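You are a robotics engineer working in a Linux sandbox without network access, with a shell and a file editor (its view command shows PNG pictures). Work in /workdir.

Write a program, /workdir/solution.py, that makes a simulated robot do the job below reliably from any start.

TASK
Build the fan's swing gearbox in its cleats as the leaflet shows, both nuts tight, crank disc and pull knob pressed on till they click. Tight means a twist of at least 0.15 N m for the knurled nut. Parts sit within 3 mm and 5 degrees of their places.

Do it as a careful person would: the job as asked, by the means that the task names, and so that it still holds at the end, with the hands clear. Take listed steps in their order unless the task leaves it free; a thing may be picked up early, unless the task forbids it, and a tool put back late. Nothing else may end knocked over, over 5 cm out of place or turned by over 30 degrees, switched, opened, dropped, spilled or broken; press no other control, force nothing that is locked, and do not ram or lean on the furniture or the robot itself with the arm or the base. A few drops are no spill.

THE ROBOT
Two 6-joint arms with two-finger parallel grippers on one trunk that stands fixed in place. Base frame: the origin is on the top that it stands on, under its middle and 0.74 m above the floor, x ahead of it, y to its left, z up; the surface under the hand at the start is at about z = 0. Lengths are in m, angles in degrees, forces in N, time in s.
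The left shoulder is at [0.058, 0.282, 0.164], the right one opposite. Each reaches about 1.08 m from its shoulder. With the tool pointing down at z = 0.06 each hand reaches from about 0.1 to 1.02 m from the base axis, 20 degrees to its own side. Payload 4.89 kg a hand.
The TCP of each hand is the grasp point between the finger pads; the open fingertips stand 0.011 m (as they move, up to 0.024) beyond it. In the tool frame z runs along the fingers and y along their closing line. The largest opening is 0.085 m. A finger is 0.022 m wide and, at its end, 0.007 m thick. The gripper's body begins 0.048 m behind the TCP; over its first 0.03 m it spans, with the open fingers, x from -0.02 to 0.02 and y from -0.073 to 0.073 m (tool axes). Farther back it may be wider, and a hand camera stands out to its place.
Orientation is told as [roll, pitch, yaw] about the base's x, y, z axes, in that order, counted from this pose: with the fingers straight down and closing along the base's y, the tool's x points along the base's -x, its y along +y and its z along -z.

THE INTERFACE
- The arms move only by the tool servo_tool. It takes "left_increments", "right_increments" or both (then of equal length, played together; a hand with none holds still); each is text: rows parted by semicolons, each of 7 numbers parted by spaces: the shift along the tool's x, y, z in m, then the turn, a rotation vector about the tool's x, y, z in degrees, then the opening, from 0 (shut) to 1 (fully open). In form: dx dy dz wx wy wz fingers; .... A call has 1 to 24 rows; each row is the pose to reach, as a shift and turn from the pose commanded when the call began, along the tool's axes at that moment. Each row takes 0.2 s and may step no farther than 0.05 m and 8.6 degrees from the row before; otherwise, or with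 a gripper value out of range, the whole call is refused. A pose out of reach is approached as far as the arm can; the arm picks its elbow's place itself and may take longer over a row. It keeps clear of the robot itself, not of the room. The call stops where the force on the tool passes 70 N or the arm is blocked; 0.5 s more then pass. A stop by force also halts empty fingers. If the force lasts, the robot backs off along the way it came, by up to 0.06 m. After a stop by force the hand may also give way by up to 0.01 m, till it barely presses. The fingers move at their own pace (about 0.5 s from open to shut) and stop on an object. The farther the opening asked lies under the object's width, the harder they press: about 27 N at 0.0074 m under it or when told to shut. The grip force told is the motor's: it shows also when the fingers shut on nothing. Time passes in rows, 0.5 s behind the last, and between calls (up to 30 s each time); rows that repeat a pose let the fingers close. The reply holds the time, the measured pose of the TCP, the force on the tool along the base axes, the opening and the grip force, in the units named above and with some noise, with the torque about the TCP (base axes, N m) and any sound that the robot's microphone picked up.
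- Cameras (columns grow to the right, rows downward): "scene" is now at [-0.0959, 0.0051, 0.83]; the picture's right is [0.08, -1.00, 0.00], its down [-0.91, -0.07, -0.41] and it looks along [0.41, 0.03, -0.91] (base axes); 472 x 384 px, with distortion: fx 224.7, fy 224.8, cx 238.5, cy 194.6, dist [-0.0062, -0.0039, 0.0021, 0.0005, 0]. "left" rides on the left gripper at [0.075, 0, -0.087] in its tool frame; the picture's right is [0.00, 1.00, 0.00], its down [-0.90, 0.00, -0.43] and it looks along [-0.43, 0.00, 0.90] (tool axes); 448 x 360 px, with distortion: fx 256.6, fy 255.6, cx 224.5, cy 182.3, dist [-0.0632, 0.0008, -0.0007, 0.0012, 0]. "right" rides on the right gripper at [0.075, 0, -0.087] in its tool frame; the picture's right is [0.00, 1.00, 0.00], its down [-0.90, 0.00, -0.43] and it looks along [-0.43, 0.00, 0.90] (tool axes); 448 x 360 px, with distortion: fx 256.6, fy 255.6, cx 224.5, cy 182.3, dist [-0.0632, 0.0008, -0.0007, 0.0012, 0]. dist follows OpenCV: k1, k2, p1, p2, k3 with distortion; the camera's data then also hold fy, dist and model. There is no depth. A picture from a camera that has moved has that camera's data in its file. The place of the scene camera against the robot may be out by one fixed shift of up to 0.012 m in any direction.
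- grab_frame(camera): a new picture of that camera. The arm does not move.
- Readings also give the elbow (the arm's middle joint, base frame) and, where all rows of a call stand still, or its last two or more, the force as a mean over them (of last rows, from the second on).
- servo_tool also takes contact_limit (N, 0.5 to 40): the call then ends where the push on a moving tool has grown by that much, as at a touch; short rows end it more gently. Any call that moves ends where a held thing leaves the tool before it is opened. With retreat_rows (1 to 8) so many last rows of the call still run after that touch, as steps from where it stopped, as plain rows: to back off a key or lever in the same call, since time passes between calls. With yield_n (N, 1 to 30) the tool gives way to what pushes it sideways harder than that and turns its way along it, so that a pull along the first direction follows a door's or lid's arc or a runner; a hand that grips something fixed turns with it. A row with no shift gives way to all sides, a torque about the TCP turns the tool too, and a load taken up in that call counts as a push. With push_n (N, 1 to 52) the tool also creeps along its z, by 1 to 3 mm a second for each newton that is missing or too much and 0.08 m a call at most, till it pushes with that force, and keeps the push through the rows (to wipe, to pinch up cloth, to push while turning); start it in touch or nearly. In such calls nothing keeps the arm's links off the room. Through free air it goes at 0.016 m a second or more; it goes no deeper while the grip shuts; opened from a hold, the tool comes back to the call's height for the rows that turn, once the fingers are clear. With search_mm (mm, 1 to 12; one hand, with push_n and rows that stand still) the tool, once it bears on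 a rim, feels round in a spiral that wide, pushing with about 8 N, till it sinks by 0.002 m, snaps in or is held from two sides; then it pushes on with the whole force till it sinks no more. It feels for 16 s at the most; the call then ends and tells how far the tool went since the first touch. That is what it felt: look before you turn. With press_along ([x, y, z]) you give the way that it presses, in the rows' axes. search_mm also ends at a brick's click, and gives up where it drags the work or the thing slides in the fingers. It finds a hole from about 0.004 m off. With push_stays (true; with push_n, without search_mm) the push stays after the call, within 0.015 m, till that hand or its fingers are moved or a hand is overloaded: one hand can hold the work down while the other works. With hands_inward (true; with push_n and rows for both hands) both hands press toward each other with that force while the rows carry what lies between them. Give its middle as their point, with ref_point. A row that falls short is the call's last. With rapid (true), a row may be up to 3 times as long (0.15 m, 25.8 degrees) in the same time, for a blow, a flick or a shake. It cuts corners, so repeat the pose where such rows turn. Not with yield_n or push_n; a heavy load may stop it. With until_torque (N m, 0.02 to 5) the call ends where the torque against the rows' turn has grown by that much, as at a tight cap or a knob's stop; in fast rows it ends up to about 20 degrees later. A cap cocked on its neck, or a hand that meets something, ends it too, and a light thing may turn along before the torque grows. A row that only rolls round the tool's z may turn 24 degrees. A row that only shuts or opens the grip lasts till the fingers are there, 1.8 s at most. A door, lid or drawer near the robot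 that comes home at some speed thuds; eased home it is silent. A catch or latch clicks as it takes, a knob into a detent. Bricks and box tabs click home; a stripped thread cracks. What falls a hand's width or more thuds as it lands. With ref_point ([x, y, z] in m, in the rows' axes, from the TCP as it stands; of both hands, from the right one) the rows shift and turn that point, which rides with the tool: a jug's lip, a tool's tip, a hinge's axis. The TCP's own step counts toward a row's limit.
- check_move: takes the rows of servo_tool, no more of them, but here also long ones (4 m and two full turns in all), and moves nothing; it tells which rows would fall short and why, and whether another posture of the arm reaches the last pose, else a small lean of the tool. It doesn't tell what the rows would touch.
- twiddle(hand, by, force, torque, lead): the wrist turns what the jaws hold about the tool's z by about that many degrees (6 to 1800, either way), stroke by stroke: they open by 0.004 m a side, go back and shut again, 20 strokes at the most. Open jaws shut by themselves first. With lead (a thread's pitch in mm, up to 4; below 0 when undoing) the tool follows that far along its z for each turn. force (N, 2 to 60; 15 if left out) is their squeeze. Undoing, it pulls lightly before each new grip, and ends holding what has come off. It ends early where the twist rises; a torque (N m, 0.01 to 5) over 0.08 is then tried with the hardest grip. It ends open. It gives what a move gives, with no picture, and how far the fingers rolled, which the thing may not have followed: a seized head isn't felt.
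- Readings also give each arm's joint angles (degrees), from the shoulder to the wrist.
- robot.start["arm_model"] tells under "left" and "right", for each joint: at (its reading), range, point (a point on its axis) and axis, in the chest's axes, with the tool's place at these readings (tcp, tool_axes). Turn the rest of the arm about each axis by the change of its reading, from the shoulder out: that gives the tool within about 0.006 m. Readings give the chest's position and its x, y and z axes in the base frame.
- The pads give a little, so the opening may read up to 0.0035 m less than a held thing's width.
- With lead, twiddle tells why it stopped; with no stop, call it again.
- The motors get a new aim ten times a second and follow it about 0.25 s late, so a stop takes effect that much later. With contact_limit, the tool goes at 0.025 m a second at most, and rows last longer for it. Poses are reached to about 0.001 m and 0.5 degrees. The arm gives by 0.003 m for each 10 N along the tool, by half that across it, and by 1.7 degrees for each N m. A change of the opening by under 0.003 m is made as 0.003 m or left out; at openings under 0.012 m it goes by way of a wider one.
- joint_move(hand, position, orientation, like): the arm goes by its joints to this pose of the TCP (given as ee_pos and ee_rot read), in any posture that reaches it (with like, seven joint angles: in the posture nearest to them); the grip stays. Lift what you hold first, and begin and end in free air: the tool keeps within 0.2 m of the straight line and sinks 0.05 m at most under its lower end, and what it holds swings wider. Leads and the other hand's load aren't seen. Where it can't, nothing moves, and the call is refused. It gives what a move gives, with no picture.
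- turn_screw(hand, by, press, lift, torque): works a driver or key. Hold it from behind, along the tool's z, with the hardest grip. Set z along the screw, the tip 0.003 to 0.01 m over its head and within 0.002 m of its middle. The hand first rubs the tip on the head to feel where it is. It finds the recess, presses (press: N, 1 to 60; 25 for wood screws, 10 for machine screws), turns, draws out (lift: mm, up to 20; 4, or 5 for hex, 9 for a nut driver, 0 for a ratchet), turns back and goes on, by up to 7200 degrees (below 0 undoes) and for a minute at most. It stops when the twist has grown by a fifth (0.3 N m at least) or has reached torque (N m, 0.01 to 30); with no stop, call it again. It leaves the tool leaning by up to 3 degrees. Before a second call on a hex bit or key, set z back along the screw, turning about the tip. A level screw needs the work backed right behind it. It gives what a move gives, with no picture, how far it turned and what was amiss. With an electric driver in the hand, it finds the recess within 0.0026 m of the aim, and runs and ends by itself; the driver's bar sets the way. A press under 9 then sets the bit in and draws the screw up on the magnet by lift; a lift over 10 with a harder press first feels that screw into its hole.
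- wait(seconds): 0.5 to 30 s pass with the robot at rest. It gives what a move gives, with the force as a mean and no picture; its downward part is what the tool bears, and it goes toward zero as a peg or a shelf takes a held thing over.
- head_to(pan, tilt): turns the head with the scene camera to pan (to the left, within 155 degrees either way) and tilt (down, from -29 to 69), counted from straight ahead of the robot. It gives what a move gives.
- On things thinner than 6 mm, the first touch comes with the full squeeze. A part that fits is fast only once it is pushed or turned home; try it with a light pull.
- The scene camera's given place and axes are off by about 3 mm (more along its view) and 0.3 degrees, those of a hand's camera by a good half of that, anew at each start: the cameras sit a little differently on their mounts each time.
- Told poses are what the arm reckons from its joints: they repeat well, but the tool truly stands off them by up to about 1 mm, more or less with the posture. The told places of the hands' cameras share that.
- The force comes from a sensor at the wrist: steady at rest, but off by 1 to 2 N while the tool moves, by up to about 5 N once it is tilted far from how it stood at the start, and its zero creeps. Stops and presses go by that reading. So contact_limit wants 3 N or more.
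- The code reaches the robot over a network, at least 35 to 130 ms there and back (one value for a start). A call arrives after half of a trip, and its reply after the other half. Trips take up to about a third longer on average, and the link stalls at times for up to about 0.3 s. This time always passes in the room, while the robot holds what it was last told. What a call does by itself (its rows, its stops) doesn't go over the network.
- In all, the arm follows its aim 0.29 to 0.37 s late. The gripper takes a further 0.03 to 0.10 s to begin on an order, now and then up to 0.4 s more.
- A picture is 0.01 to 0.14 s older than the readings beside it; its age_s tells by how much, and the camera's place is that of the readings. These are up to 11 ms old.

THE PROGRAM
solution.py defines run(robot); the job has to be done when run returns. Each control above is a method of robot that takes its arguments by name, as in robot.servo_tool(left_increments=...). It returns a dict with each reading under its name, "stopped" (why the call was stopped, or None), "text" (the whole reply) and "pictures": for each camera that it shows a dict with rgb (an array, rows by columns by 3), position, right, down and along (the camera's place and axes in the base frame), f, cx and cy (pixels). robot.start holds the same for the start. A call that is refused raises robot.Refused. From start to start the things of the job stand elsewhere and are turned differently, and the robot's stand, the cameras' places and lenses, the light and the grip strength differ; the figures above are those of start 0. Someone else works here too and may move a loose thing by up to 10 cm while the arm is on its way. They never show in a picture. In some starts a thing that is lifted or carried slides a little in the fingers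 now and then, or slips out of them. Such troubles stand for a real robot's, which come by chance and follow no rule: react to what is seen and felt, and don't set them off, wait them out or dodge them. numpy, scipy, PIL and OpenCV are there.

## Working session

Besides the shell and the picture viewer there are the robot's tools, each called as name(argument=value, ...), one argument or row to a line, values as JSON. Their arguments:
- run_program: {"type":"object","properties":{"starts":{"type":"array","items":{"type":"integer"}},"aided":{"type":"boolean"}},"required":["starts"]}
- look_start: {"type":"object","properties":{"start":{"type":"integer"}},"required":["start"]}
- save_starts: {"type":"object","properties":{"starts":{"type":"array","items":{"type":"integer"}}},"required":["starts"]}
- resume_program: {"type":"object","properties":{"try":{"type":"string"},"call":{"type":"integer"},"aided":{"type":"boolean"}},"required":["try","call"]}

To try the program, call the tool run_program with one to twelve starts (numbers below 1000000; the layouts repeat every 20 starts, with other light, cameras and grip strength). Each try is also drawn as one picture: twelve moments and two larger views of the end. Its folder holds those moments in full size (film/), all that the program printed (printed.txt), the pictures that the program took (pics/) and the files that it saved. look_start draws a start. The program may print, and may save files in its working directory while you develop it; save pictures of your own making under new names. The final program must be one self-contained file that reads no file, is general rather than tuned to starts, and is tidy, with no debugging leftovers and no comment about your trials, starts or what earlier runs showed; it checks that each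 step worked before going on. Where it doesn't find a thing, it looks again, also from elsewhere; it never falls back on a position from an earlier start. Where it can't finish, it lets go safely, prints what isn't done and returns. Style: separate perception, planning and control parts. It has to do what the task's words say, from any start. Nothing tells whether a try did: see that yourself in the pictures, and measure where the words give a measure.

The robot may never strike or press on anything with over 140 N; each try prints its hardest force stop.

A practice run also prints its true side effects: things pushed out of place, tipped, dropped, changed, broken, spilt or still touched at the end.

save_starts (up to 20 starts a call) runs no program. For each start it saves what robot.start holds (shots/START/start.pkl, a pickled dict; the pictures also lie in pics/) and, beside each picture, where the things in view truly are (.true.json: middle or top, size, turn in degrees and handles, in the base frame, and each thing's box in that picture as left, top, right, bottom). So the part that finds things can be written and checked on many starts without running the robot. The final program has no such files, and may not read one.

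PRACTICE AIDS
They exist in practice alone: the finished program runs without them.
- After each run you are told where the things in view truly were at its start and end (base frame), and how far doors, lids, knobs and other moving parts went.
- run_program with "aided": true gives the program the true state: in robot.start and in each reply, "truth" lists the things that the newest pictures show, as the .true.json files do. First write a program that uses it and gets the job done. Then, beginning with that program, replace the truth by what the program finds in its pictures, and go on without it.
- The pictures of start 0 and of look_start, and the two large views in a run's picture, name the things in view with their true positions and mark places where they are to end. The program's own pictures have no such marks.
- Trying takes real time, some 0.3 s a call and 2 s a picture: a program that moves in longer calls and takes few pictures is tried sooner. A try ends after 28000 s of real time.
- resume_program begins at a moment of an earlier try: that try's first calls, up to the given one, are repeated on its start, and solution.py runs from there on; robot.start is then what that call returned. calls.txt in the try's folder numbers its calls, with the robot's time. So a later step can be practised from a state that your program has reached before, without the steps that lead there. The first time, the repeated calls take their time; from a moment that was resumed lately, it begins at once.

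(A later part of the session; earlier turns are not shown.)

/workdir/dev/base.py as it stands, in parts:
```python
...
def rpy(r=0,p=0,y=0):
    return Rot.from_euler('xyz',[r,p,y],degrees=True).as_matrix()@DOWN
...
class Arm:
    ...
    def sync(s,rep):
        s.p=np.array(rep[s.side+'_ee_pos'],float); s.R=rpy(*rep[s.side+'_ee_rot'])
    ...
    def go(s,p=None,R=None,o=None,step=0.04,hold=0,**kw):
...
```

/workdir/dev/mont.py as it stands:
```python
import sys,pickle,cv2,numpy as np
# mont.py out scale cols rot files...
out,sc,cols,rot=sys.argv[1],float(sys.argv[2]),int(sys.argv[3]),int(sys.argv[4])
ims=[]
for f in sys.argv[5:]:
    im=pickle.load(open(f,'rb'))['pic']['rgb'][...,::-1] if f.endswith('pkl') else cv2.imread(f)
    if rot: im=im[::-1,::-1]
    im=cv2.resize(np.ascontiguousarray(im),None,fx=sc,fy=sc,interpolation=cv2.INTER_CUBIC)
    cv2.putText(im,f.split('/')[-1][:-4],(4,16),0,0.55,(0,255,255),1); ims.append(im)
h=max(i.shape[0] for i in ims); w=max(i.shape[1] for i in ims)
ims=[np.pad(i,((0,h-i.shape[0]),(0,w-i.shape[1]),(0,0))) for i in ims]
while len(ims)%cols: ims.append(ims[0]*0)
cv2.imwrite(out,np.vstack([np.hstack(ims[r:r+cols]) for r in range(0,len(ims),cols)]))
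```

View /tmp/a.png

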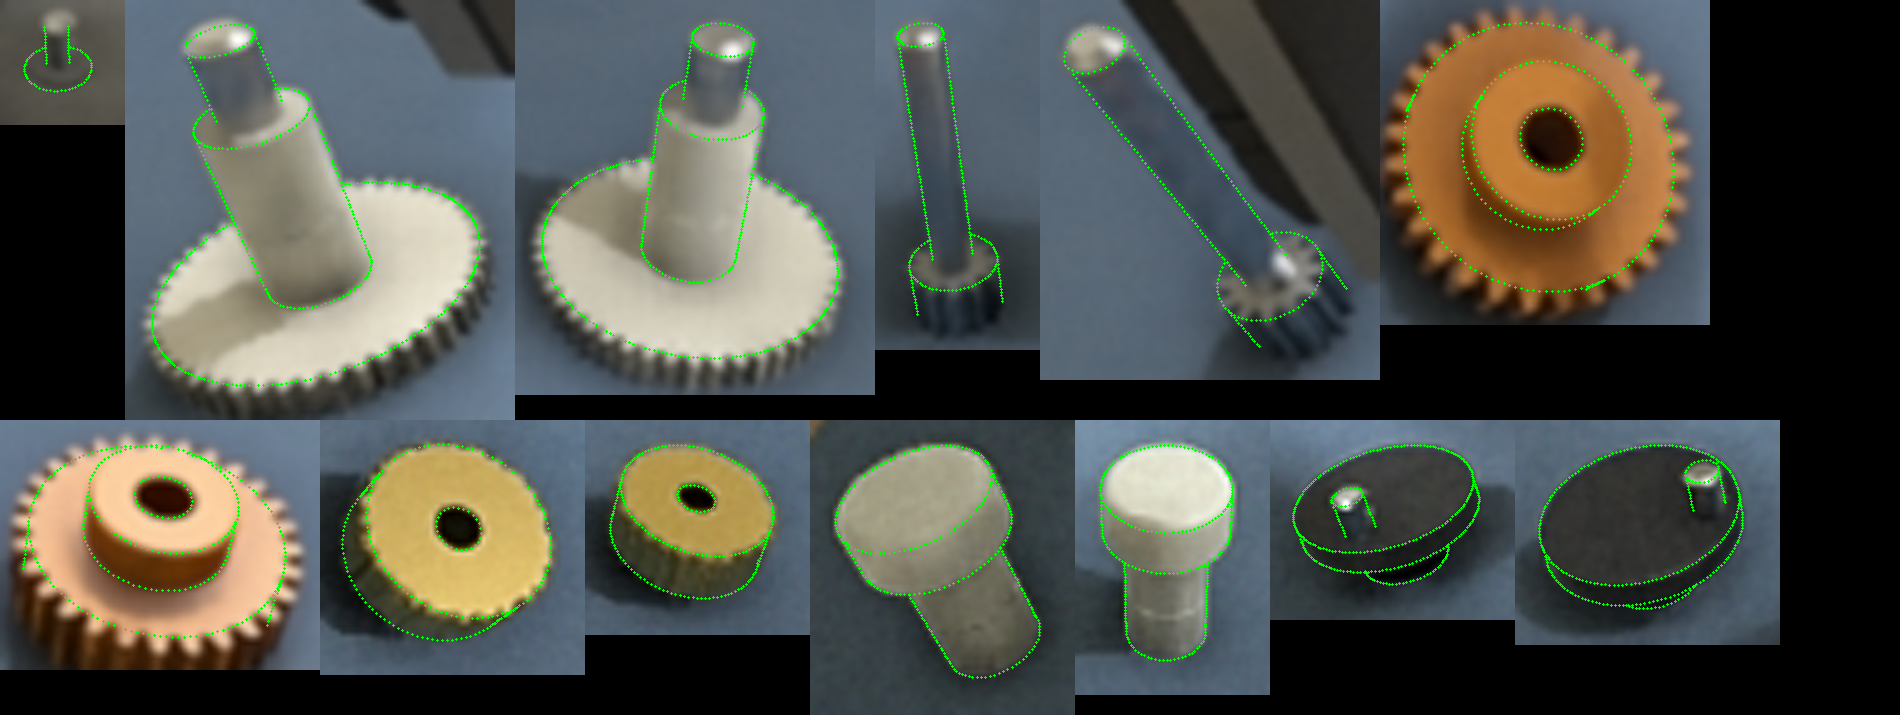

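run_program(
  starts=[0],
  aided=true,
)

```text
start 0: the program ran to its end; ended at 39 s after 78 calls; force stops 0; side effects: none; picture: runs/005_start0/film.png
truly, at the start (base frame, m): worm shaft middle [0.227, 0.085, 0.039], turned -90.0 degrees; bearing block middle [0.207, 0.15, 0.03], turned -90.0 degrees; bearing block middle [0.262, 0.15, 0.03], turned -90.0 degrees; large crank gear middle [0.322, 0.09, 0.047], turned -90.0 degrees; worm wheel middle [0.217, 0.22, 0.032], turned -90.0 degrees; clutch ring middle [0.287, 0.22, 0.028], turned -90.0 degrees; gearbox cover middle [0.317, -0.185, 0.039], turned -90.0 degrees; knurled nut middle [0.207, -0.285, 0.031], turned -90.0 degrees; knurled nut middle [0.267, -0.285, 0.031], turned -90.0 degrees; crank disc middle [0.217, -0.16, 0.035], turned -90.0 degrees; pull knob middle [0.217, -0.22, 0.04], turned -90.0 degrees; leaflet middle [0.599, -0.051, 0.133], turned -91.0 degrees; blue job board middle [0.327, -0.035, 0.02], turned -90.0 degrees; gear case middle [0.242, -0.035, 0.05], turned -90.0 degrees; blue work shorts middle [0.49, -0.547, 0.004], its own corners (two of the hem, then the upper outer ends) [[0.254, -0.363, 0.002], [0.253, -0.374, 0.008], [0.731, -0.492, 0.007], [0.731, -0.488, -0.002]], the middle of its top edge [0.73, -0.687, 0.0], 53% lying open
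truly, at the end (base frame, m): worm shaft middle [0.227, 0.085, 0.039], turned -90.0 degrees; bearing block middle [0.207, 0.15, 0.03], turned -90.0 degrees; bearing block middle [0.262, 0.15, 0.03], turned -90.0 degrees; large crank gear middle [0.322, 0.09, 0.047], turned -90.0 degrees; worm wheel middle [0.217, 0.22, 0.032], turned -90.0 degrees; clutch ring middle [0.287, 0.22, 0.028], turned -90.0 degrees; gearbox cover middle [0.317, -0.185, 0.039], turned -90.0 degrees; knurled nut middle [0.207, -0.285, 0.031], turned -90.0 degrees; knurled nut middle [0.267, -0.285, 0.031], turned -90.0 degrees; crank disc middle [0.217, -0.16, 0.035], turned -90.0 degrees; pull knob middle [0.217, -0.22, 0.04], turned -90.0 degrees; blue work shorts middle [0.49, -0.547, 0.004], its own corners (two of the hem, then the upper outer ends) [[0.254, -0.363, 0.002], [0.253, -0.374, 0.008], [0.731, -0.492, 0.007], [0.731, -0.488, -0.002]], the middle of its top edge [0.73, -0.687, 0.0], 53% lying open; gear case middle [0.242, -0.035, 0.05], turned -90.0 degrees; blue job board middle [0.327, -0.035, 0.02], turned -90.0 degrees
 (row 2: the arm would meet the other arm; short by 0.139 m and 0.0 degrees; no clear posture reaches the last pose from here; it does with the tool turned by [11.0, 11.0, 0.0] degrees about the base axes)
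right (0.217, 0.22) 90 right hand would fall short: row 2 (row 2: the arm would meet the other arm; short by 0.18 m and 0.0 degrees; no clear posture reaches the last pose from here; it does with the tool turned by [0.0, 15.0, 0.0] degrees about the base axes)
right (0.217, 0.22) -90 right hand would fall short: row 2 (row 2: the arm would meet the other arm; short by 0.18 m and 0.0 degrees; no clear posture reaches the last pose from here; it does with the tool turned by [0.0, 15.0, 0.0] degrees about the base axes)
right (0.12, 0.1) 0 every row is in reach
right (0.12, 0.1) 90 every row is in reach
right (0.12, 0.1) -90 every row is in reach
right (0.12, -0.1) 0 every row is in reach
right (0.12, -0.1) 90 every row is in reach
right (0.12, -0.1) -90 every row is in reach
(0.242, -0.035) [0.2419, -0.0342, 0.1312] [0.0389, -0.4321, 0.5879] [46.5, -3.0, 0.0, 126.3, 123.3, 90.0, 46.4]
(0.227, 0.085) [0.2266, 0.0853, 0.1307] [0.099, -0.3459, 0.581] [57.2, 11.3, 0.0, 110.7, 121.8, 90.1, 57.2]
(0.207, 0.15) [0.2068, 0.1505, 0.1306] [0.1158, -0.2979, 0.5669] [62.4, 18.3, 0.0, 101.4, 119.7, 90.0, 62.4]
(0.217, 0.22) [0.2117, 0.1897, 0.1307] [0.1281, -0.2669, 0.5549] [63.7, 23.1, 0.0, 94.6, 117.6, 90.0, 63.7]
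(0.167, 0.27) [0.2109, 0.1908, 0.1306] [0.1281, -0.2669, 0.5549] [63.8, 23.2, 0.0, 94.4, 117.6, 90.0, 63.8]
(0.217, 0.32) [0.2109, 0.1908, 0.1307] [0.1281, -0.2669, 0.5549] [63.8, 23.2, 0.0, 94.5, 117.6, 90.0, 63.8]
(0.327, 0.16) [0.3265, 0.1602, 0.13] [-0.0232, 0.448, 0.58] [23.1, -11.9, 0.0, 134.1, 122.8, 89.9, 22.8]
(0.242, -0.035) [0.2422, -0.035, 0.1294] [0.08, 0.382, 0.587] [52.5, 5.7, 0.0, 117.7, 123.9, 90.4, 52.1]
(0.207, -0.285) [0.2216, -0.1794, 0.1302] [0.127, 0.2748, 0.558] [62.6, 22.0, 0.0, 96.4, 118.9, 90.3, 62.2]
(0.157, -0.235) [0.1722, -0.1296, 0.1301] [0.0991, 0.3202, 0.5749] [64.8, 14.6, 0.0, 106.8, 122.2, 90.4, 64.4]
(0.192, 0.015) [0.206, 0.1201, 0.1302] [-0.05, 0.504, 0.5659] [40.2, -19.0, 0.0, 138.9, 120.7, 89.8, 39.8]
(0.227, 0.085) [0.2413, 0.1907, 0.1302] [-0.123, 0.4939, 0.54] [24.0, -27.7, 0.0, 143.3, 116.3, 89.6, 23.6]
(0.207, 0.15) [0.2218, 0.2556, 0.1301] [-0.2341, 0.461, 0.4691] [9.3, -44.2, 0.0, 148.7, 105.1, 89.5, 8.9]
(0.217, 0.22) [0.2272, 0.2947, 0.13] [-0.2699, 0.3909, 0.431] [-3.8, -51.2, 0.0, 149.9, 99.2, 89.5, -4.2]
```

```bash
cd /workdir; grep -E "^(left|right) " runs/005_start0/printed.txt | grep -v "every row" | grep -v " -90 " | sed -E 's/(left|right) hand would fall short: //; s/no clear posture.*//' | cut -c1-150; echo; grep "every row" runs/005_start0/printed.txt | grep ") 0 " | cut -c1-30
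```

```text
left (0.157, -0.235) 0 row 1, 2 (row 1: the arm would meet the other arm; short by 0.059 m and 0.0 degrees; 
left (0.157, -0.235) 90 row 1, 2 (row 1: the arm would meet the other arm; short by 0.039 m and 5.0 degrees; 
left (0.207, -0.285) 0 row 1, 2 (row 1: the arm would meet the other arm; short by 0.052 m and 0.0 degrees; 
left (0.207, -0.285) 90 row 1, 2 (row 1: the arm would meet the other arm; short by 0.057 m and 7.0 degrees; 
left (0.167, -0.17) 0 row 2 (row 2: the arm would meet the other arm; short by 0.2 m and 0.0 degrees; 
left (0.167, -0.17) 90 row 2 (row 2: the arm would meet the other arm; short by 0.146 m and 0.0 degrees; 
left (0.167, 0.27) 0 row 2 (row 2: the arm would meet the robot's body; short by 0.106 m and 0.0 degrees; 
left (0.167, 0.27) 90 row 2 (row 2: the arm would meet the robot's body; short by 0.169 m and 0.0 degrees; 
left (0.217, 0.32) 0 row 2 (row 2: the arm would meet the robot's body; short by 0.103 m and 0.0 degrees; 
left (0.217, 0.32) 90 row 2 (row 2: the arm would meet the robot's body; short by 0.164 m and 0.0 degrees; 
right (0.157, -0.235) 0 row 2 (row 2: the arm would meet the robot's body; short by 0.069 m and 0.0 degrees; 
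right (0.157, -0.235) 90 row 2 (row 2: the arm would meet the robot's body; short by 0.086 m and 0.0 degrees; 
right (0.207, -0.285) 0 row 2 (row 2: the arm would meet the robot's body; short by 0.09 m and 0.0 degrees; 
right (0.207, -0.285) 90 row 2 (row 2: the arm would meet the robot's body; short by 0.123 m and 0.0 degrees; 
right (0.157, 0.2) 0 row 1, 2 (row 1: the arm would meet the other arm; short by 0.025 m and 0.0 degrees; 
right (0.157, 0.2) 90 row 1, 2 (row 1: the arm would meet the other arm; short by 0.007 m and 1.0 degrees; 
right (0.167, 0.27) 0 row 1, 2 (row 1: the arm would meet the other arm; short by 0.059 m and 0.0 degrees; 
right (0.167, 0.27) 90 row 1, 2 (row 1: the arm would meet the other arm; short by 0.074 m and 8.0 degrees; 
right (0.217, 0.32) 0 row 2 (row 2: the arm would meet the other arm; short by 0.164 m and 0.0 degrees; 
right (0.217, 0.32) 90 row 1, 2 (row 1: the arm would meet the other arm; short by 0.049 m and 5.0 degrees; 
right (0.217, 0.22) 0 row 2 (row 2: the arm would meet the other arm; short by 0.139 m and 0.0 degrees; 
right (0.217, 0.22) 90 row 2 (row 2: the arm would meet the other arm; short by 0.18 m and 0.0 degrees; 

left (0.192, 0.015) 0 every ro
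left (0.157, 0.2) 0 every row 
left (0.217, 0.22) 0 every row
left (0.12, 0.1) 0 every row i
left (0.12, -0.1) 0 every row 
right (0.167, -0.17) 0 every r
right (0.192, 0.015) 0 every r
right (0.12, 0.1) 0 every row 
right (0.12, -0.1) 0 every row
```

```bash
cd /workdir; grep -E "robot's body" runs/005_start0/printed.txt | sed -E 's/(left|right) hand would fall short: //' | cut -c1-30,70-250
cat > dev/e3.py <<'E'
def chk(A,p,R,o=1,zm=0.2):
    rv=Rot.from_matrix(A.R.T@R).as_rotvec(degrees=True)
    mid=np.array([p[0],p[1],zm])
    txt=';'.join(' '.join('%.5f'%v for v in [*(A.R.T@(q-A.p)),*rv,o]) for q in (mid,np.array(p)))
    t=A.r.check_move(**{A.side+'_increments':txt})['text']
    if 'every row' in t: return 'ok'
    import re
    return ('O' if 'other arm' in t else 'B' if 'body' in t else '?')+re.findall(r'short by ([\d.]+) m',t)[-1]
def run(robot):
    L=Arm(robot,'left'); Rr=Arm(robot,'right')
    L.go([0.45,0.35,0.35]); Rr.go([0.45,-0.3,0.35])
    for p in [(0.157,-0.235),(0.207,-0.285),(0.207,-0.235),(0.267,-0.285),(0.217,-0.22)]:
        print('own',p,[(y,chk(Rr,[*p,0.05],rpy(0,0,y),0.4)) for y in (-135,-90,-45,0,45,90,135)])
    for park in [(0.5,-0.25,0.5),(0.6,-0.1,0.55),(0.75,0.0,0.5),(0.8,-0.2,0.45),(0.6,0.1,0.65)]:
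        L.go([0.40,0.5,0.3])
        r=Rr.go(park); print('park',park,r['right_ee_pos'],r['right_joint angles'],r['right_elbow'])
        L.go([0.3,0.1,0.2]); L.sync(L.last)
        for p in [(0.157,-0.235),(0.207,-0.285),(0.267,-0.285)]:
            print('   ',p,[(y,chk(L,[*p,0.05],rpy(0,0,y),0.4,0.15)) for y in (-90,-45,0,45,90)])
E
cat dev/base.py dev/e3.py > solution.py
```

```text
left (0.167, 0.27) 0 row 2 (roy; short by 0.106 m and 0.0 degrees; no clear posture reaches the last pose from here; it does with the tool turned by [15.0, 0.0, 0.0] degrees about the base axes)
left (0.167, 0.27) 90 row 2 (rdy; short by 0.169 m and 0.0 degrees; no clear posture reaches the last pose from here; it does with the tool turned by [11.0, 11.0, 0.0] degrees about the base axes)
left (0.167, 0.27) -90 row 2 (ody; short by 0.169 m and 0.0 degrees; no clear posture reaches the last pose from here; it does with the tool turned by [11.0, 11.0, 0.0] degrees about the base axes)
left (0.217, 0.32) 0 row 2 (roy; short by 0.103 m and 0.0 degrees; no clear posture reaches the last pose from here; it does with the tool turned by [11.0, 11.0, 0.0] degrees about the base axes)
left (0.217, 0.32) 90 row 2 (rdy; short by 0.164 m and 0.0 degrees; no clear posture reaches the last pose from here; it does with the tool turned by [0.0, 15.0, 0.0] degrees about the base axes)
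left (0.217, 0.32) -90 row 2 (ody; short by 0.164 m and 0.0 degrees; no clear posture reaches the last pose from here; it does with the tool turned by [0.0, 15.0, 0.0] degrees about the base axes)
right (0.157, -0.235) 0 row 2 body; short by 0.069 m and 0.0 degrees; no clear posture reaches the last pose from here; it does with the tool turned by [-15.0, 0.0, 0.0] degrees about the base axes)
right (0.157, -0.235) 90 row 2 body; short by 0.086 m and 0.0 degrees; no clear posture reaches the last pose from here; it does with the tool turned by [0.0, -15.0, 0.0] degrees about the base axes)
right (0.157, -0.235) -90 row s body; short by 0.086 m and 0.0 degrees; no clear posture reaches the last pose from here; it does with the tool turned by [0.0, 15.0, 0.0] degrees about the base axes)
right (0.207, -0.285) 0 row 2 body; short by 0.09 m and 0.0 degrees; no clear posture reaches the last pose from here; it does with the tool turned by [-15.0, 0.0, 0.0] degrees about the base axes)
right (0.207, -0.285) 90 row 2 body; short by 0.123 m and 0.0 degrees; no clear posture reaches the last pose from here; it does with the tool turned by [-15.0, 0.0, 0.0] degrees about the base axes)
right (0.207, -0.285) -90 row s body; short by 0.123 m and 0.0 degrees; no clear posture reaches the last pose from here; it does with the tool turned by [0.0, 15.0, 0.0] degrees about the base axes)
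```

run_program(
  starts=[0],
)

```text
start 0: the program ran to its end; ended at 54 s after 127 calls; force stops 0; side effects: none; picture: runs/006_start0/film.png
truly, at the start (base frame, m): worm shaft middle [0.227, 0.085, 0.039], turned -90.0 degrees; bearing block middle [0.207, 0.15, 0.03], turned -90.0 degrees; bearing block middle [0.262, 0.15, 0.03], turned -90.0 degrees; large crank gear middle [0.322, 0.09, 0.047], turned -90.0 degrees; worm wheel middle [0.217, 0.22, 0.032], turned -90.0 degrees; clutch ring middle [0.287, 0.22, 0.028], turned -90.0 degrees; gearbox cover middle [0.317, -0.185, 0.039], turned -90.0 degrees; knurled nut middle [0.207, -0.285, 0.031], turned -90.0 degrees; knurled nut middle [0.267, -0.285, 0.031], turned -90.0 degrees; crank disc middle [0.217, -0.16, 0.035], turned -90.0 degrees; pull knob middle [0.217, -0.22, 0.04], turned -90.0 degrees; leaflet middle [0.599, -0.051, 0.133], turned -91.0 degrees; blue job board middle [0.327, -0.035, 0.02], turned -90.0 degrees; gear case middle [0.242, -0.035, 0.05], turned -90.0 degrees; blue work shorts middle [0.49, -0.547, 0.004], its own corners (two of the hem, then the upper outer ends) [[0.254, -0.363, 0.002], [0.253, -0.374, 0.008], [0.731, -0.492, 0.007], [0.731, -0.488, -0.002]], the middle of its top edge [0.73, -0.687, 0.0], 53% lying open
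truly, at the end (base frame, m): worm shaft middle [0.227, 0.085, 0.039], turned -90.0 degrees; bearing block middle [0.207, 0.15, 0.03], turned -90.0 degrees; bearing block middle [0.262, 0.15, 0.03], turned -90.0 degrees; large crank gear middle [0.322, 0.09, 0.047], turned -90.0 degrees; worm wheel middle [0.217, 0.22, 0.032], turned -90.0 degrees; clutch ring middle [0.287, 0.22, 0.028], turned -90.0 degrees; gearbox cover middle [0.317, -0.185, 0.039], turned -90.0 degrees; knurled nut middle [0.207, -0.285, 0.031], turned -90.0 degrees; knurled nut middle [0.267, -0.285, 0.031], turned -90.0 degrees; crank disc middle [0.217, -0.16, 0.035], turned -90.0 degrees; pull knob middle [0.217, -0.22, 0.04], turned -90.0 degrees; gear case middle [0.242, -0.035, 0.05], turned -90.0 degrees; blue job board middle [0.327, -0.035, 0.02], turned -90.0 degrees; leaflet middle [0.599, -0.051, 0.133], turned -91.0 degrees
90.0, 4.6] [0.051, -0.4139, 0.5889]
    (0.157, -0.235) [(-90, 'O0.044'), (-45, 'O0.049'), (0, 'O0.039'), (45, 'O0.057'), (90, 'O0.029')]
    (0.207, -0.285) [(-90, 'O0.082'), (-45, 'ok'), (0, 'O0.019'), (45, 'ok'), (90, 'O0.082')]
    (0.267, -0.285) [(-90, 'ok'), (-45, 'ok'), (0, 'ok'), (45, 'ok'), (90, 'ok')]
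STOP stopped in row 11 (left hand): the arm was blocked (forearm on something outside); the commanded pose is now the measured one
park (0.6, -0.1, 0.55) [0.5993, -0.0994, 0.5515] [18.4, 32.8, 0.0, 13.3, 46.1, 90.0, 18.3] [0.2763, -0.3409, 0.5211]
    (0.157, -0.235) [(-90, 'O0.161'), (-45, 'O0.162'), (0, 'O0.162'), (45, 'O0.162'), (90, 'O0.162')]
    (0.207, -0.285) [(-90, 'O0.199'), (-45, 'O0.199'), (0, 'O0.199'), (45, 'O0.199'), (90, 'O0.199')]
    (0.267, -0.285) [(-90, 'O0.174'), (-45, 'O0.175'), (0, 'O0.175'), (45, 'O0.175'), (90, 'O0.175')]
STOP stopped in row 11 (left hand): the arm was blocked (forearm on something outside); the commanded pose is now the measured one
park (0.75, 0.0, 0.5) [0.6126, -0.0903, 0.5455] [18.8, 39.7, 0.0, 1.2, 41.1, 90.0, 18.8] [0.3151, -0.326, 0.4911]
    (0.157, -0.235) [(-90, 'O0.182'), (-45, 'O0.182'), (0, 'O0.182'), (45, 'O0.182'), (90, 'O0.182')]
    (0.207, -0.285) [(-90, 'O0.224'), (-45, 'O0.224'), (0, 'O0.224'), (45, 'O0.224'), (90, 'O0.224')]
    (0.267, -0.285) [(-90, 'O0.214'), (-45, 'O0.215'), (0, 'O0.215'), (45, 'O0.215'), (90, 'O0.214')]
STOP stopped in row 11 (left hand): the arm was blocked (forearm on something outside); the commanded pose is now the measured one
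park (0.8, -0.2, 0.45) [0.6629, -0.2902, 0.4955] [-0.5, 20.9, 0.0, 42.4, 63.3, 89.7, -0.6] [0.211, -0.414, 0.5611]
    (0.157, -0.235) [(-90, 'O0.067'), (-45, 'O0.076'), (0, 'O0.05'), (45, 'O0.082'), (90, 'O0.071')]
    (0.207, -0.285) [(-90, 'O0.098'), (-45, 'O0.098'), (0, 'O0.098'), (45, 'O0.098'), (90, 'O0.098')]
    (0.267, -0.285) [(-90, 'ok'), (-45, 'ok'), (0, 'ok'), (45, 'ok'), (90, 'ok')]
STOP stopped in row 11 (left hand): the arm was blocked (forearm on something outside); the commanded pose is now the measured one
park (0.6, 0.1, 0.65) [0.5558, -0.1318, 0.6006] [16.6, 33.4, 0.0, 1.1, 34.9, 90.0, 16.6] [0.282, -0.346, 0.5189]
    (0.157, -0.235) [(-90, 'O0.156'), (-45, 'O0.156'), (0, 'O0.156'), (45, 'O0.156'), (90, 'O0.156')]
    (0.207, -0.285) [(-90, 'O0.195'), (-45, 'O0.195'), (0, 'O0.195'), (45, 'O0.196'), (90, 'O0.197')]
    (0.267, -0.285) [(-90, 'O0.176'), (-45, 'O0.177'), (0, 'O0.177'), (45, 'O0.178'), (90, 'O0.179')]
```

```bash
cd /workdir; cat $(ls -d runs/* | tail -1)/printed.txt
```

```text
own (0.157, -0.235) [(-135, 'B0.016'), (-90, 'B0.088'), (-45, 'B0.081'), (0, 'B0.069'), (45, 'B0.066'), (90, 'B0.088'), (135, 'B0.081')]
own (0.207, -0.285) [(-135, 'B0.021'), (-90, 'B0.123'), (-45, 'B0.021'), (0, 'B0.09'), (45, 'B0.021'), (90, 'B0.123'), (135, 'B0.021')]
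own (0.207, -0.235) [(-135, 'ok'), (-90, 'ok'), (-45, 'ok'), (0, 'ok'), (45, 'ok'), (90, 'ok'), (135, 'ok')]
own (0.267, -0.285) [(-135, 'ok'), (-90, 'ok'), (-45, 'ok'), (0, 'ok'), (45, 'ok'), (90, 'ok'), (135, 'ok')]
own (0.217, -0.22) [(-135, 'ok'), (-90, 'ok'), (-45, 'ok'), (0, 'ok'), (45, 'ok'), (90, 'ok'), (135, 'ok')]
STOP stopped in row 5 (left hand): the arm was blocked (forearm on something outside); the commanded pose is now the measured one
park (0.5, -0.25, 0.5) [0.4996, -0.2498, 0.5007] [4.7, -1.2, 0.0, 68.1, 67.0, 90.0, 4.6] [0.051, -0.4139, 0.5889]
    (0.157, -0.235) [(-90, 'O0.044'), (-45, 'O0.049'), (0, 'O0.039'), (45, 'O0.057'), (90, 'O0.029')]
    (0.207, -0.285) [(-90, 'O0.082'), (-45, 'ok'), (0, 'O0.019'), (45, 'ok'), (90, 'O0.082')]
    (0.267, -0.285) [(-90, 'ok'), (-45, 'ok'), (0, 'ok'), (45, 'ok'), (90, 'ok')]
STOP stopped in row 11 (left hand): the arm was blocked (forearm on something outside); the commanded pose is now the measured one
park (0.6, -0.1, 0.55) [0.5993, -0.0994, 0.5515] [18.4, 32.8, 0.0, 13.3, 46.1, 90.0, 18.3] [0.2763, -0.3409, 0.5211]
    (0.157, -0.235) [(-90, 'O0.161'), (-45, 'O0.162'), (0, 'O0.162'), (45, 'O0.162'), (90, 'O0.162')]
    (0.207, -0.285) [(-90, 'O0.199'), (-45, 'O0.199'), (0, 'O0.199'), (45, 'O0.199'), (90, 'O0.199')]
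    (0.267, -0.285) [(-90, 'O0.174'), (-45, 'O0.175'), (0, 'O0.175'), (45, 'O0.175'), (90, 'O0.175')]
STOP stopped in row 11 (left hand): the arm was blocked (forearm on something outside); the commanded pose is now the measured one
park (0.75, 0.0, 0.5) [0.6126, -0.0903, 0.5455] [18.8, 39.7, 0.0, 1.2, 41.1, 90.0, 18.8] [0.3151, -0.326, 0.4911]
    (0.157, -0.235) [(-90, 'O0.182'), (-45, 'O0.182'), (0, 'O0.182'), (45, 'O0.182'), (90, 'O0.182')]
    (0.207, -0.285) [(-90, 'O0.224'), (-45, 'O0.224'), (0, 'O0.224'), (45, 'O0.224'), (90, 'O0.224')]
    (0.267, -0.285) [(-90, 'O0.214'), (-45, 'O0.215'), (0, 'O0.215'), (45, 'O0.215'), (90, 'O0.214')]
STOP stopped in row 11 (left hand): the arm was blocked (forearm on something outside); the commanded pose is now the measured one
park (0.8, -0.2, 0.45) [0.6629, -0.2902, 0.4955] [-0.5, 20.9, 0.0, 42.4, 63.3, 89.7, -0.6] [0.211, -0.414, 0.5611]
    (0.157, -0.235) [(-90, 'O0.067'), (-45, 'O0.076'), (0, 'O0.05'), (45, 'O0.082'), (90, 'O0.071')]
    (0.207, -0.285) [(-90, 'O0.098'), (-45, 'O0.098'), (0, 'O0.098'), (45, 'O0.098'), (90, 'O0.098')]
    (0.267, -0.285) [(-90, 'ok'), (-45, 'ok'), (0, 'ok'), (45, 'ok'), (90, 'ok')]
STOP stopped in row 11 (left hand): the arm was blocked (forearm on something outside); the commanded pose is now the measured one
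park (0.6, 0.1, 0.65) [0.5558, -0.1318, 0.6006] [16.6, 33.4, 0.0, 1.1, 34.9, 90.0, 16.6] [0.282, -0.346, 0.5189]
    (0.157, -0.235) [(-90, 'O0.156'), (-45, 'O0.156'), (0, 'O0.156'), (45, 'O0.156'), (90, 'O0.156')]
    (0.207, -0.285) [(-90, 'O0.195'), (-45, 'O0.195'), (0, 'O0.195'), (45, 'O0.196'), (90, 'O0.197')]
    (0.267, -0.285) [(-90, 'O0.176'), (-45, 'O0.177'), (0, 'O0.177'), (45, 'O0.178'), (90, 'O0.179')]
```

```bash
cd /workdir; cat > dev/base.py <<'E'
import numpy as np, cv2, pickle, time
from scipy.spatial.transform import Rotation as Rot
np.set_printoptions(precision=2,suppress=True,linewidth=200)
DOWN = np.diag([-1.0, 1.0, -1.0])
def rpy(r=0,p=0,y=0):
    return Rot.from_euler('xyz',[r,p,y],degrees=True).as_matrix()@DOWN
CAM=np.array([75,0,-87.])
def tip(w): return 11+np.sqrt(57.15**2-(37-(85-w)/2)**2)-43.55
class Arm:
    def __init__(s,robot,side,open=None):
        s.r=robot; s.side=side; s.take(robot.start); s.open=min(85,s.w) if open is None else open
    def take(s,rep):
        s.last=rep; k=s.side
        s.p=np.array(rep[k+'_ee_pos'],float)*1000; s.R=rpy(*rep[k+'_ee_rot']); s.w=rep[k+'_gripper_width']*1000; s.F=np.array(rep[k+'_force']); s.T=np.array(rep[k+'_ft_torque']); s.g=rep[k+'_grip_force']
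        extra=[l for l in rep['text'].split('\n') if not l.startswith(('t:','left_','right_','chest','head','left joints','right joints'))]
        if extra: print('   >>',extra)
        return rep
    def rows(s,poses,**kw):
        txt=';'.join(' '.join('%.6f'%v for v in [*(s.R.T@(p-s.p)/1000),*Rot.from_matrix(s.R.T@R).as_rotvec(degrees=True),o/85]) for p,R,o in poses)
        s.open=poses[-1][2]
        return s.take(s.r.servo_tool(**{s.side+'_increments':txt},**kw))
    def go(s,p=None,R=None,o=None,step=40,hold=0,**kw):
        p=s.p if p is None else np.array(p,float); R=s.R if R is None else R; o=s.open if o is None else o
        while True:
            rv=Rot.from_matrix(s.R.T@R).as_rotvec()
            n=max(1,int(np.ceil(max(np.linalg.norm(p-s.p)/step,np.degrees(np.linalg.norm(rv))/8))))
            P=[(s.p+(p-s.p)*k/n,s.R@Rot.from_rotvec(rv*k/n).as_matrix(),o) for k in range(1,n+1)]
            P+=[P[-1]]*hold
            rep=s.rows(P[:24],**kw)
            if rep['stopped'] or n<=24: return rep
    def fine(s,p,R,o=None,n=1):
        s.go(p,R,o,hold=2)
        for i in range(n): s.go(p,R,hold=1)
    def by(s,d,**kw): return s.go(s.p+d,**kw)
    def grip(s,o): return s.go(o=o)
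    def say(s,tag): print(tag,'t',s.last['t'],s.p,s.last[s.side+'_ee_rot'],'w %.1f'%s.w,'g',s.g,'F',s.F,'T',s.T)
    def aim(s,target,dist,R,**kw):
        along=R@np.array([-0.43,0,0.903])
        return s.go(np.array(target)-along*dist-R@CAM,R,**kw)
    def shot(s,name):
        rep=s.r.grab_frame(camera=s.side)
        pic=rep['pictures'][s.side]
        pickle.dump({'pic':pic,'pos':s.last[s.side+'_ee_pos'],'rot':s.last[s.side+'_ee_rot'],'truth':rep.get('truth'),'w':s.last[s.side+'_gripper_width']},open(name+'.pkl','wb'))
        s.truth=rep.get('truth') or []
        return pic
    def tr(s,name):
        for t in s.truth:
            if name in t['name']: print('    truth',t['name'],t['centre'],'yaw',t['yaw'],'tilt',t['tilt'],t['foot_top_z'],{k:v for k,v in t.items() if k not in('name','centre','yaw','tilt','foot_top_z','size','box')})
E
cat > dev/e4.py <<'E'
def run(robot):
    L=Arm(robot,'left'); Rr=Arm(robot,'right')
    L.go([450,280,300]); Rr.go([420,-250,300])
    p=np.array([400,40,100.]); R=rpy(0,0,90)
    L.go([400,40,250],R)
    L.go(p,R); L.say('first')
    for i in range(3): L.take(robot.wait(seconds=0.5)); L.say('wait')
    for i in range(3): L.go(p,R,hold=1); L.say('corr')
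    for d in ([0.3,0,0],[0.3,0,0],[-0.3,0,0],[-0.3,0,0],[0,0.3,0],[0,0.3,0],[0,-.3,0],[0,-.3,0]):
        L.by(np.array(d),hold=1); L.say(str(d))
    # view from the right hand
    Rv=rpy(0,-50,90)
    Rr.go([400,-200,200],Rv)
    Rr.aim([400,40,105],200,Rv,hold=2); Rr.say('viewer')
    for o in (85,60,30,14,0):
        L.go(p,R,o,hold=3); L.say('o%d'%o); Rr.shot('f%d'%o); L.shot('g%d'%o)
    Rr.go([400,-250,200])
    for o in (0,30):
        L.go([400,40,55],R,o,hold=2); L.say('above')
        L.by([0,0,-12],step=0.7,contact_limit=3); L.say('touch')
        L.take(robot.wait(seconds=0.5)); L.say('wait')
        L.by([0,0,-2],step=0.7,hold=3); L.say('more')
        L.by([0,0,10])
E
cat dev/base.py dev/e4.py > solution.py
```

```text
(no output)
```

run_program(
  starts=[0],
  aided=true,
)

```text
start 0: the program ran to its end; ended at 55 s after 46 calls; force stops 0; side effects: none; picture: runs/007_start0/film.png
truly, at the start (base frame, m): worm shaft middle [0.227, 0.085, 0.039], turned -90.0 degrees; bearing block middle [0.207, 0.15, 0.03], turned -90.0 degrees; bearing block middle [0.262, 0.15, 0.03], turned -90.0 degrees; large crank gear middle [0.322, 0.09, 0.047], turned -90.0 degrees; worm wheel middle [0.217, 0.22, 0.032], turned -90.0 degrees; clutch ring middle [0.287, 0.22, 0.028], turned -90.0 degrees; gearbox cover middle [0.317, -0.185, 0.039], turned -90.0 degrees; knurled nut middle [0.207, -0.285, 0.031], turned -90.0 degrees; knurled nut middle [0.267, -0.285, 0.031], turned -90.0 degrees; crank disc middle [0.217, -0.16, 0.035], turned -90.0 degrees; pull knob middle [0.217, -0.22, 0.04], turned -90.0 degrees; leaflet middle [0.599, -0.051, 0.133], turned -91.0 degrees; blue job board middle [0.327, -0.035, 0.02], turned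 -90.0 degrees; gear case middle [0.242, -0.035, 0.05], turned -90.0 degrees; blue work shorts middle [0.49, -0.547, 0.004], its own corners (two of the hem, then the upper outer ends) [[0.254, -0.363, 0.002], [0.253, -0.374, 0.008], [0.731, -0.492, 0.007], [0.731, -0.488, -0.002]], the middle of its top edge [0.73, -0.687, 0.0], 53% lying open
truly, at the end (base frame, m): worm shaft middle [0.227, 0.085, 0.039], turned -90.0 degrees; bearing block middle [0.207, 0.15, 0.03], turned -90.0 degrees; bearing block middle [0.262, 0.15, 0.03], turned -90.0 degrees; large crank gear middle [0.322, 0.09, 0.047], turned -90.0 degrees; pinion spindle middle [0.327, 0.16, 0.05], turned -90.0 degrees; worm wheel middle [0.217, 0.22, 0.032], turned -90.0 degrees; clutch ring middle [0.287, 0.22, 0.028], turned -90.0 degrees; gearbox cover middle [0.317, -0.185, 0.039], turned -90.0 degrees; knurled nut middle [0.207, -0.285, 0.031], turned -90.0 degrees; knurled nut middle [0.267, -0.285, 0.031], turned -90.0 degrees; crank disc middle [0.217, -0.16, 0.035], turned -90.0 degrees; pull knob middle [0.217, -0.22, 0.04], turned -90.0 degrees; blue job board middle [0.327, -0.035, 0.02], turned -90.0 degrees; gear case middle [0.242, -0.035, 0.05], turned -90.0 degrees; leaflet middle [0.599, -0.051, 0.133], turned -91.0 degrees; blue work shorts middle [0.49, -0.547, 0.004], its own corners (two of the hem, then the upper outer ends) [[0.254, -0.363, 0.002], [0.253, -0.374, 0.008], [0.731, -0.492, 0.007], [0.731, -0.488, -0.002]], the middle of its top edge [0.73, -0.687, 0.0], 53% lying open
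100.9] [0.2, -0.1, 89.9] w 85.1 g 0.1 F [0.5 0.3 0.1] T [-0.04  0.08 -0.01]
[-0.3, 0, 0] t 17.4 [400.4  39.2 100.9] [0.2, -0.1, 89.9] w 85.1 g 0.0 F [0.1 0.2 0.1] T [-0.03  0.03  0.  ]
[-0.3, 0, 0] t 18.4 [400.4  39.2 100.9] [0.2, -0.1, 89.9] w 85.1 g 0.1 F [0.4 0.3 0. ] T [-0.05  0.07 -0.01]
[0, 0.3, 0] t 19.5 [400.4  40.3 100.7] [0.2, -0.1, 89.9] w 85.1 g 0.2 F [ 0.1 -0.1 -0.2] T [ 0.    0.02 -0.01]
[0, 0.3, 0] t 20.6 [400.4  40.3 100.7] [0.2, -0.1, 89.9] w 85.1 g 0.0 F [0.1 0.6 0. ] T [-0.09  0.02 -0.01]
[0, -0.3, 0] t 21.6 [400.4  40.3 100.7] [0.2, -0.1, 89.9] w 85.1 g 0.1 F [0.  0.3 0.4] T [-0.04  0.01 -0.01]
[0, -0.3, 0] t 22.7 [400.3  39.2 100.8] [0.2, -0.1, 89.9] w 85.1 g 0.0 F [0.4 0.3 0.1] T [-0.05  0.06 -0.01]
viewer t 28.1 [399.5 -39.1 156.5] [0.2, -50.0, 89.7] w 85.1 g 0.1 F [ 1.  -2.2  1.3] T [0.01 0.06 0.13]
o85 t 29.5 [400.   40.2  99.7] [-0.3, -0.1, 89.9] w 85.1 g 0.1 F [0.4 0.1 0.4] T [-0.03  0.07  0.01]
o60 t 31.2 [399.2  40.2 100.4] [0.2, -0.1, 89.9] w 60.5 g 0.1 F [ 0.4 -0.1  0. ] T [0.   0.07 0.  ]
o30 t 32.8 [400.5  40.2  99.5] [0.2, -0.1, 89.9] w 30.4 g 0.0 F [0.3 0.3 0.4] T [-0.06  0.05  0.  ]
o14 t 34.5 [400.4  39.3 100.5] [-0.3, 0.3, 90.4] w 14.4 g 0.0 F [0.7 0.1 0.1] T [-0.03  0.11 -0.01]
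o0 t 36.1 [399.5  40.  100.4] [0.2, -0.1, 89.9] w 0.0 g 20.2 F [1.1 0.  0.1] T [-0.01  0.15  0.  ]
above t 39.7 [400.1  40.1  55. ] [-0.3, 0.3, 89.9] w 0.0 g 19.9 F [0.7 0.2 0.9] T [-0.03  0.1  -0.01]
   >> ["stopped in row 14 (left hand): the force on the tool changed by as much as was asked; the commanded pose now lies on the row's line, as far along as the tool got"]
touch t 43.0 [400.1  40.1  47.9] [-0.3, 0.3, 89.9] w 0.0 g 19.6 F [0.5 0.5 1.4] T [-0.1   0.08  0.  ]
wait t 44.1 [400.1  40.1  47.9] [-0.3, 0.3, 89.9] w 0.0 g 19.4 F [-0.1  0.6  1. ] T [-0.1   0.04  0.01]
more t 46.0 [400.1  40.1  47.8] [-0.3, 0.2, 89.9] w 0.0 g 17.1 F [-1.   0.9  5.9] T [0.04 0.09 0.02]
above t 48.1 [400.3  39.9  55.1] [0.2, -0.1, 89.9] w 30.1 g 0.1 F [ 0.7 -0.2 -0.3] T [ 0.03  0.1  -0.01]
   >> ["stopped in row 14 (left hand): the force on the tool changed by as much as was asked; the commanded pose now lies on the row's line, as far along as the tool got"]
touch t 51.5 [400.1  39.8  47.3] [0.2, -0.1, 89.9] w 30.1 g 0.0 F [0.7 0.2 0.6] T [-0.05  0.11 -0.01]
wait t 52.6 [400.1  39.8  47.3] [0.2, -0.1, 89.9] w 30.1 g 0.0 F [0.6 0.4 0.3] T [-0.07  0.08 -0.01]
more t 54.5 [400.2  39.8  47.2] [0.1, -0.1, 89.9] w 30.1 g 0.1 F [-0.7  1.3  5.5] T [-0.04  0.04  0.  ]
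```

```bash
cd /workdir; r=$(ls -d runs/* | tail -1); head -32 $r/printed.txt | cut -c1-130; python3 dev/mont.py /tmp/a.png 1.3 3 1 $r/f{85,30,14}.pkl $r/g{60,30,14}.pkl
```

```text
first t 7.7 [400.5  40.1 100.8] [0.2, -0.1, 89.9] w 85.1 g 0.0 F [ 0.5 -0.1  0.1] T [0.   0.07 0.  ]
wait t 8.7 [400.5  40.1 100.7] [0.2, -0.1, 89.9] w 85.1 g 0.1 F [0.8 0.2 0.1] T [-0.04  0.11  0.  ]
wait t 9.8 [400.5  40.1 100.7] [0.2, -0.1, 89.9] w 85.1 g 0.1 F [0.8 0.3 0.1] T [-0.06  0.09 -0.01]
wait t 10.9 [400.5  40.1 100.7] [0.2, -0.1, 89.9] w 85.1 g 0.1 F [ 0.6 -0.2  0. ] T [0.02 0.07 0.  ]
corr t 12.0 [399.3  40.2  99.7] [-0.4, 0.4, 90.4] w 85.1 g 0.1 F [0.  0.2 0.3] T [-0.04  0.01  0.01]
corr t 13.1 [400.3  40.3  99.4] [0.2, -0.1, 89.9] w 85.1 g 0.0 F [ 0.6 -0.4  0.1] T [0.05 0.08 0.  ]
corr t 14.2 [400.5  39.1 100.9] [0.2, -0.1, 89.9] w 85.1 g 0.2 F [0.2 0.2 0. ] T [-0.04  0.04  0.  ]
[0.3, 0, 0] t 15.2 [400.4  39.2 100.9] [0.2, -0.1, 89.9] w 85.1 g 0.2 F [ 0.1  0.1 -0.2] T [-0.01  0.02  0.  ]
[0.3, 0, 0] t 16.3 [400.4  39.2 100.9] [0.2, -0.1, 89.9] w 85.1 g 0.1 F [0.5 0.3 0.1] T [-0.04  0.08 -0.01]
[-0.3, 0, 0] t 17.4 [400.4  39.2 100.9] [0.2, -0.1, 89.9] w 85.1 g 0.0 F [0.1 0.2 0.1] T [-0.03  0.03  0.  ]
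[-0.3, 0, 0] t 18.4 [400.4  39.2 100.9] [0.2, -0.1, 89.9] w 85.1 g 0.1 F [0.4 0.3 0. ] T [-0.05  0.07 -0.01]
[0, 0.3, 0] t 19.5 [400.4  40.3 100.7] [0.2, -0.1, 89.9] w 85.1 g 0.2 F [ 0.1 -0.1 -0.2] T [ 0.    0.02 -0.01]
[0, 0.3, 0] t 20.6 [400.4  40.3 100.7] [0.2, -0.1, 89.9] w 85.1 g 0.0 F [0.1 0.6 0. ] T [-0.09  0.02 -0.01]
[0, -0.3, 0] t 21.6 [400.4  40.3 100.7] [0.2, -0.1, 89.9] w 85.1 g 0.1 F [0.  0.3 0.4] T [-0.04  0.01 -0.01]
[0, -0.3, 0] t 22.7 [400.3  39.2 100.8] [0.2, -0.1, 89.9] w 85.1 g 0.0 F [0.4 0.3 0.1] T [-0.05  0.06 -0.01]
viewer t 28.1 [399.5 -39.1 156.5] [0.2, -50.0, 89.7] w 85.1 g 0.1 F [ 1.  -2.2  1.3] T [0.01 0.06 0.13]
o85 t 29.5 [400.   40.2  99.7] [-0.3, -0.1, 89.9] w 85.1 g 0.1 F [0.4 0.1 0.4] T [-0.03  0.07  0.01]
o60 t 31.2 [399.2  40.2 100.4] [0.2, -0.1, 89.9] w 60.5 g 0.1 F [ 0.4 -0.1  0. ] T [0.   0.07 0.  ]
o30 t 32.8 [400.5  40.2  99.5] [0.2, -0.1, 89.9] w 30.4 g 0.0 F [0.3 0.3 0.4] T [-0.06  0.05  0.  ]
o14 t 34.5 [400.4  39.3 100.5] [-0.3, 0.3, 90.4] w 14.4 g 0.0 F [0.7 0.1 0.1] T [-0.03  0.11 -0.01]
o0 t 36.1 [399.5  40.  100.4] [0.2, -0.1, 89.9] w 0.0 g 20.2 F [1.1 0.  0.1] T [-0.01  0.15  0.  ]
above t 39.7 [400.1  40.1  55. ] [-0.3, 0.3, 89.9] w 0.0 g 19.9 F [0.7 0.2 0.9] T [-0.03  0.1  -0.01]
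   >> ["stopped in row 14 (left hand): the force on the tool changed by as much as was asked; the commanded pose now lies on the r
touch t 43.0 [400.1  40.1  47.9] [-0.3, 0.3, 89.9] w 0.0 g 19.6 F [0.5 0.5 1.4] T [-0.1   0.08  0.  ]
wait t 44.1 [400.1  40.1  47.9] [-0.3, 0.3, 89.9] w 0.0 g 19.4 F [-0.1  0.6  1. ] T [-0.1   0.04  0.01]
more t 46.0 [400.1  40.1  47.8] [-0.3, 0.2, 89.9] w 0.0 g 17.1 F [-1.   0.9  5.9] T [0.04 0.09 0.02]
above t 48.1 [400.3  39.9  55.1] [0.2, -0.1, 89.9] w 30.1 g 0.1 F [ 0.7 -0.2 -0.3] T [ 0.03  0.1  -0.01]
   >> ["stopped in row 14 (left hand): the force on the tool changed by as much as was asked; the commanded pose now lies on the r
touch t 51.5 [400.1  39.8  47.3] [0.2, -0.1, 89.9] w 30.1 g 0.0 F [0.7 0.2 0.6] T [-0.05  0.11 -0.01]
wait t 52.6 [400.1  39.8  47.3] [0.2, -0.1, 89.9] w 30.1 g 0.0 F [0.6 0.4 0.3] T [-0.07  0.08 -0.01]
more t 54.5 [400.2  39.8  47.2] [0.1, -0.1, 89.9] w 30.1 g 0.1 F [-0.7  1.3  5.5] T [-0.04  0.04  0.  ]
```

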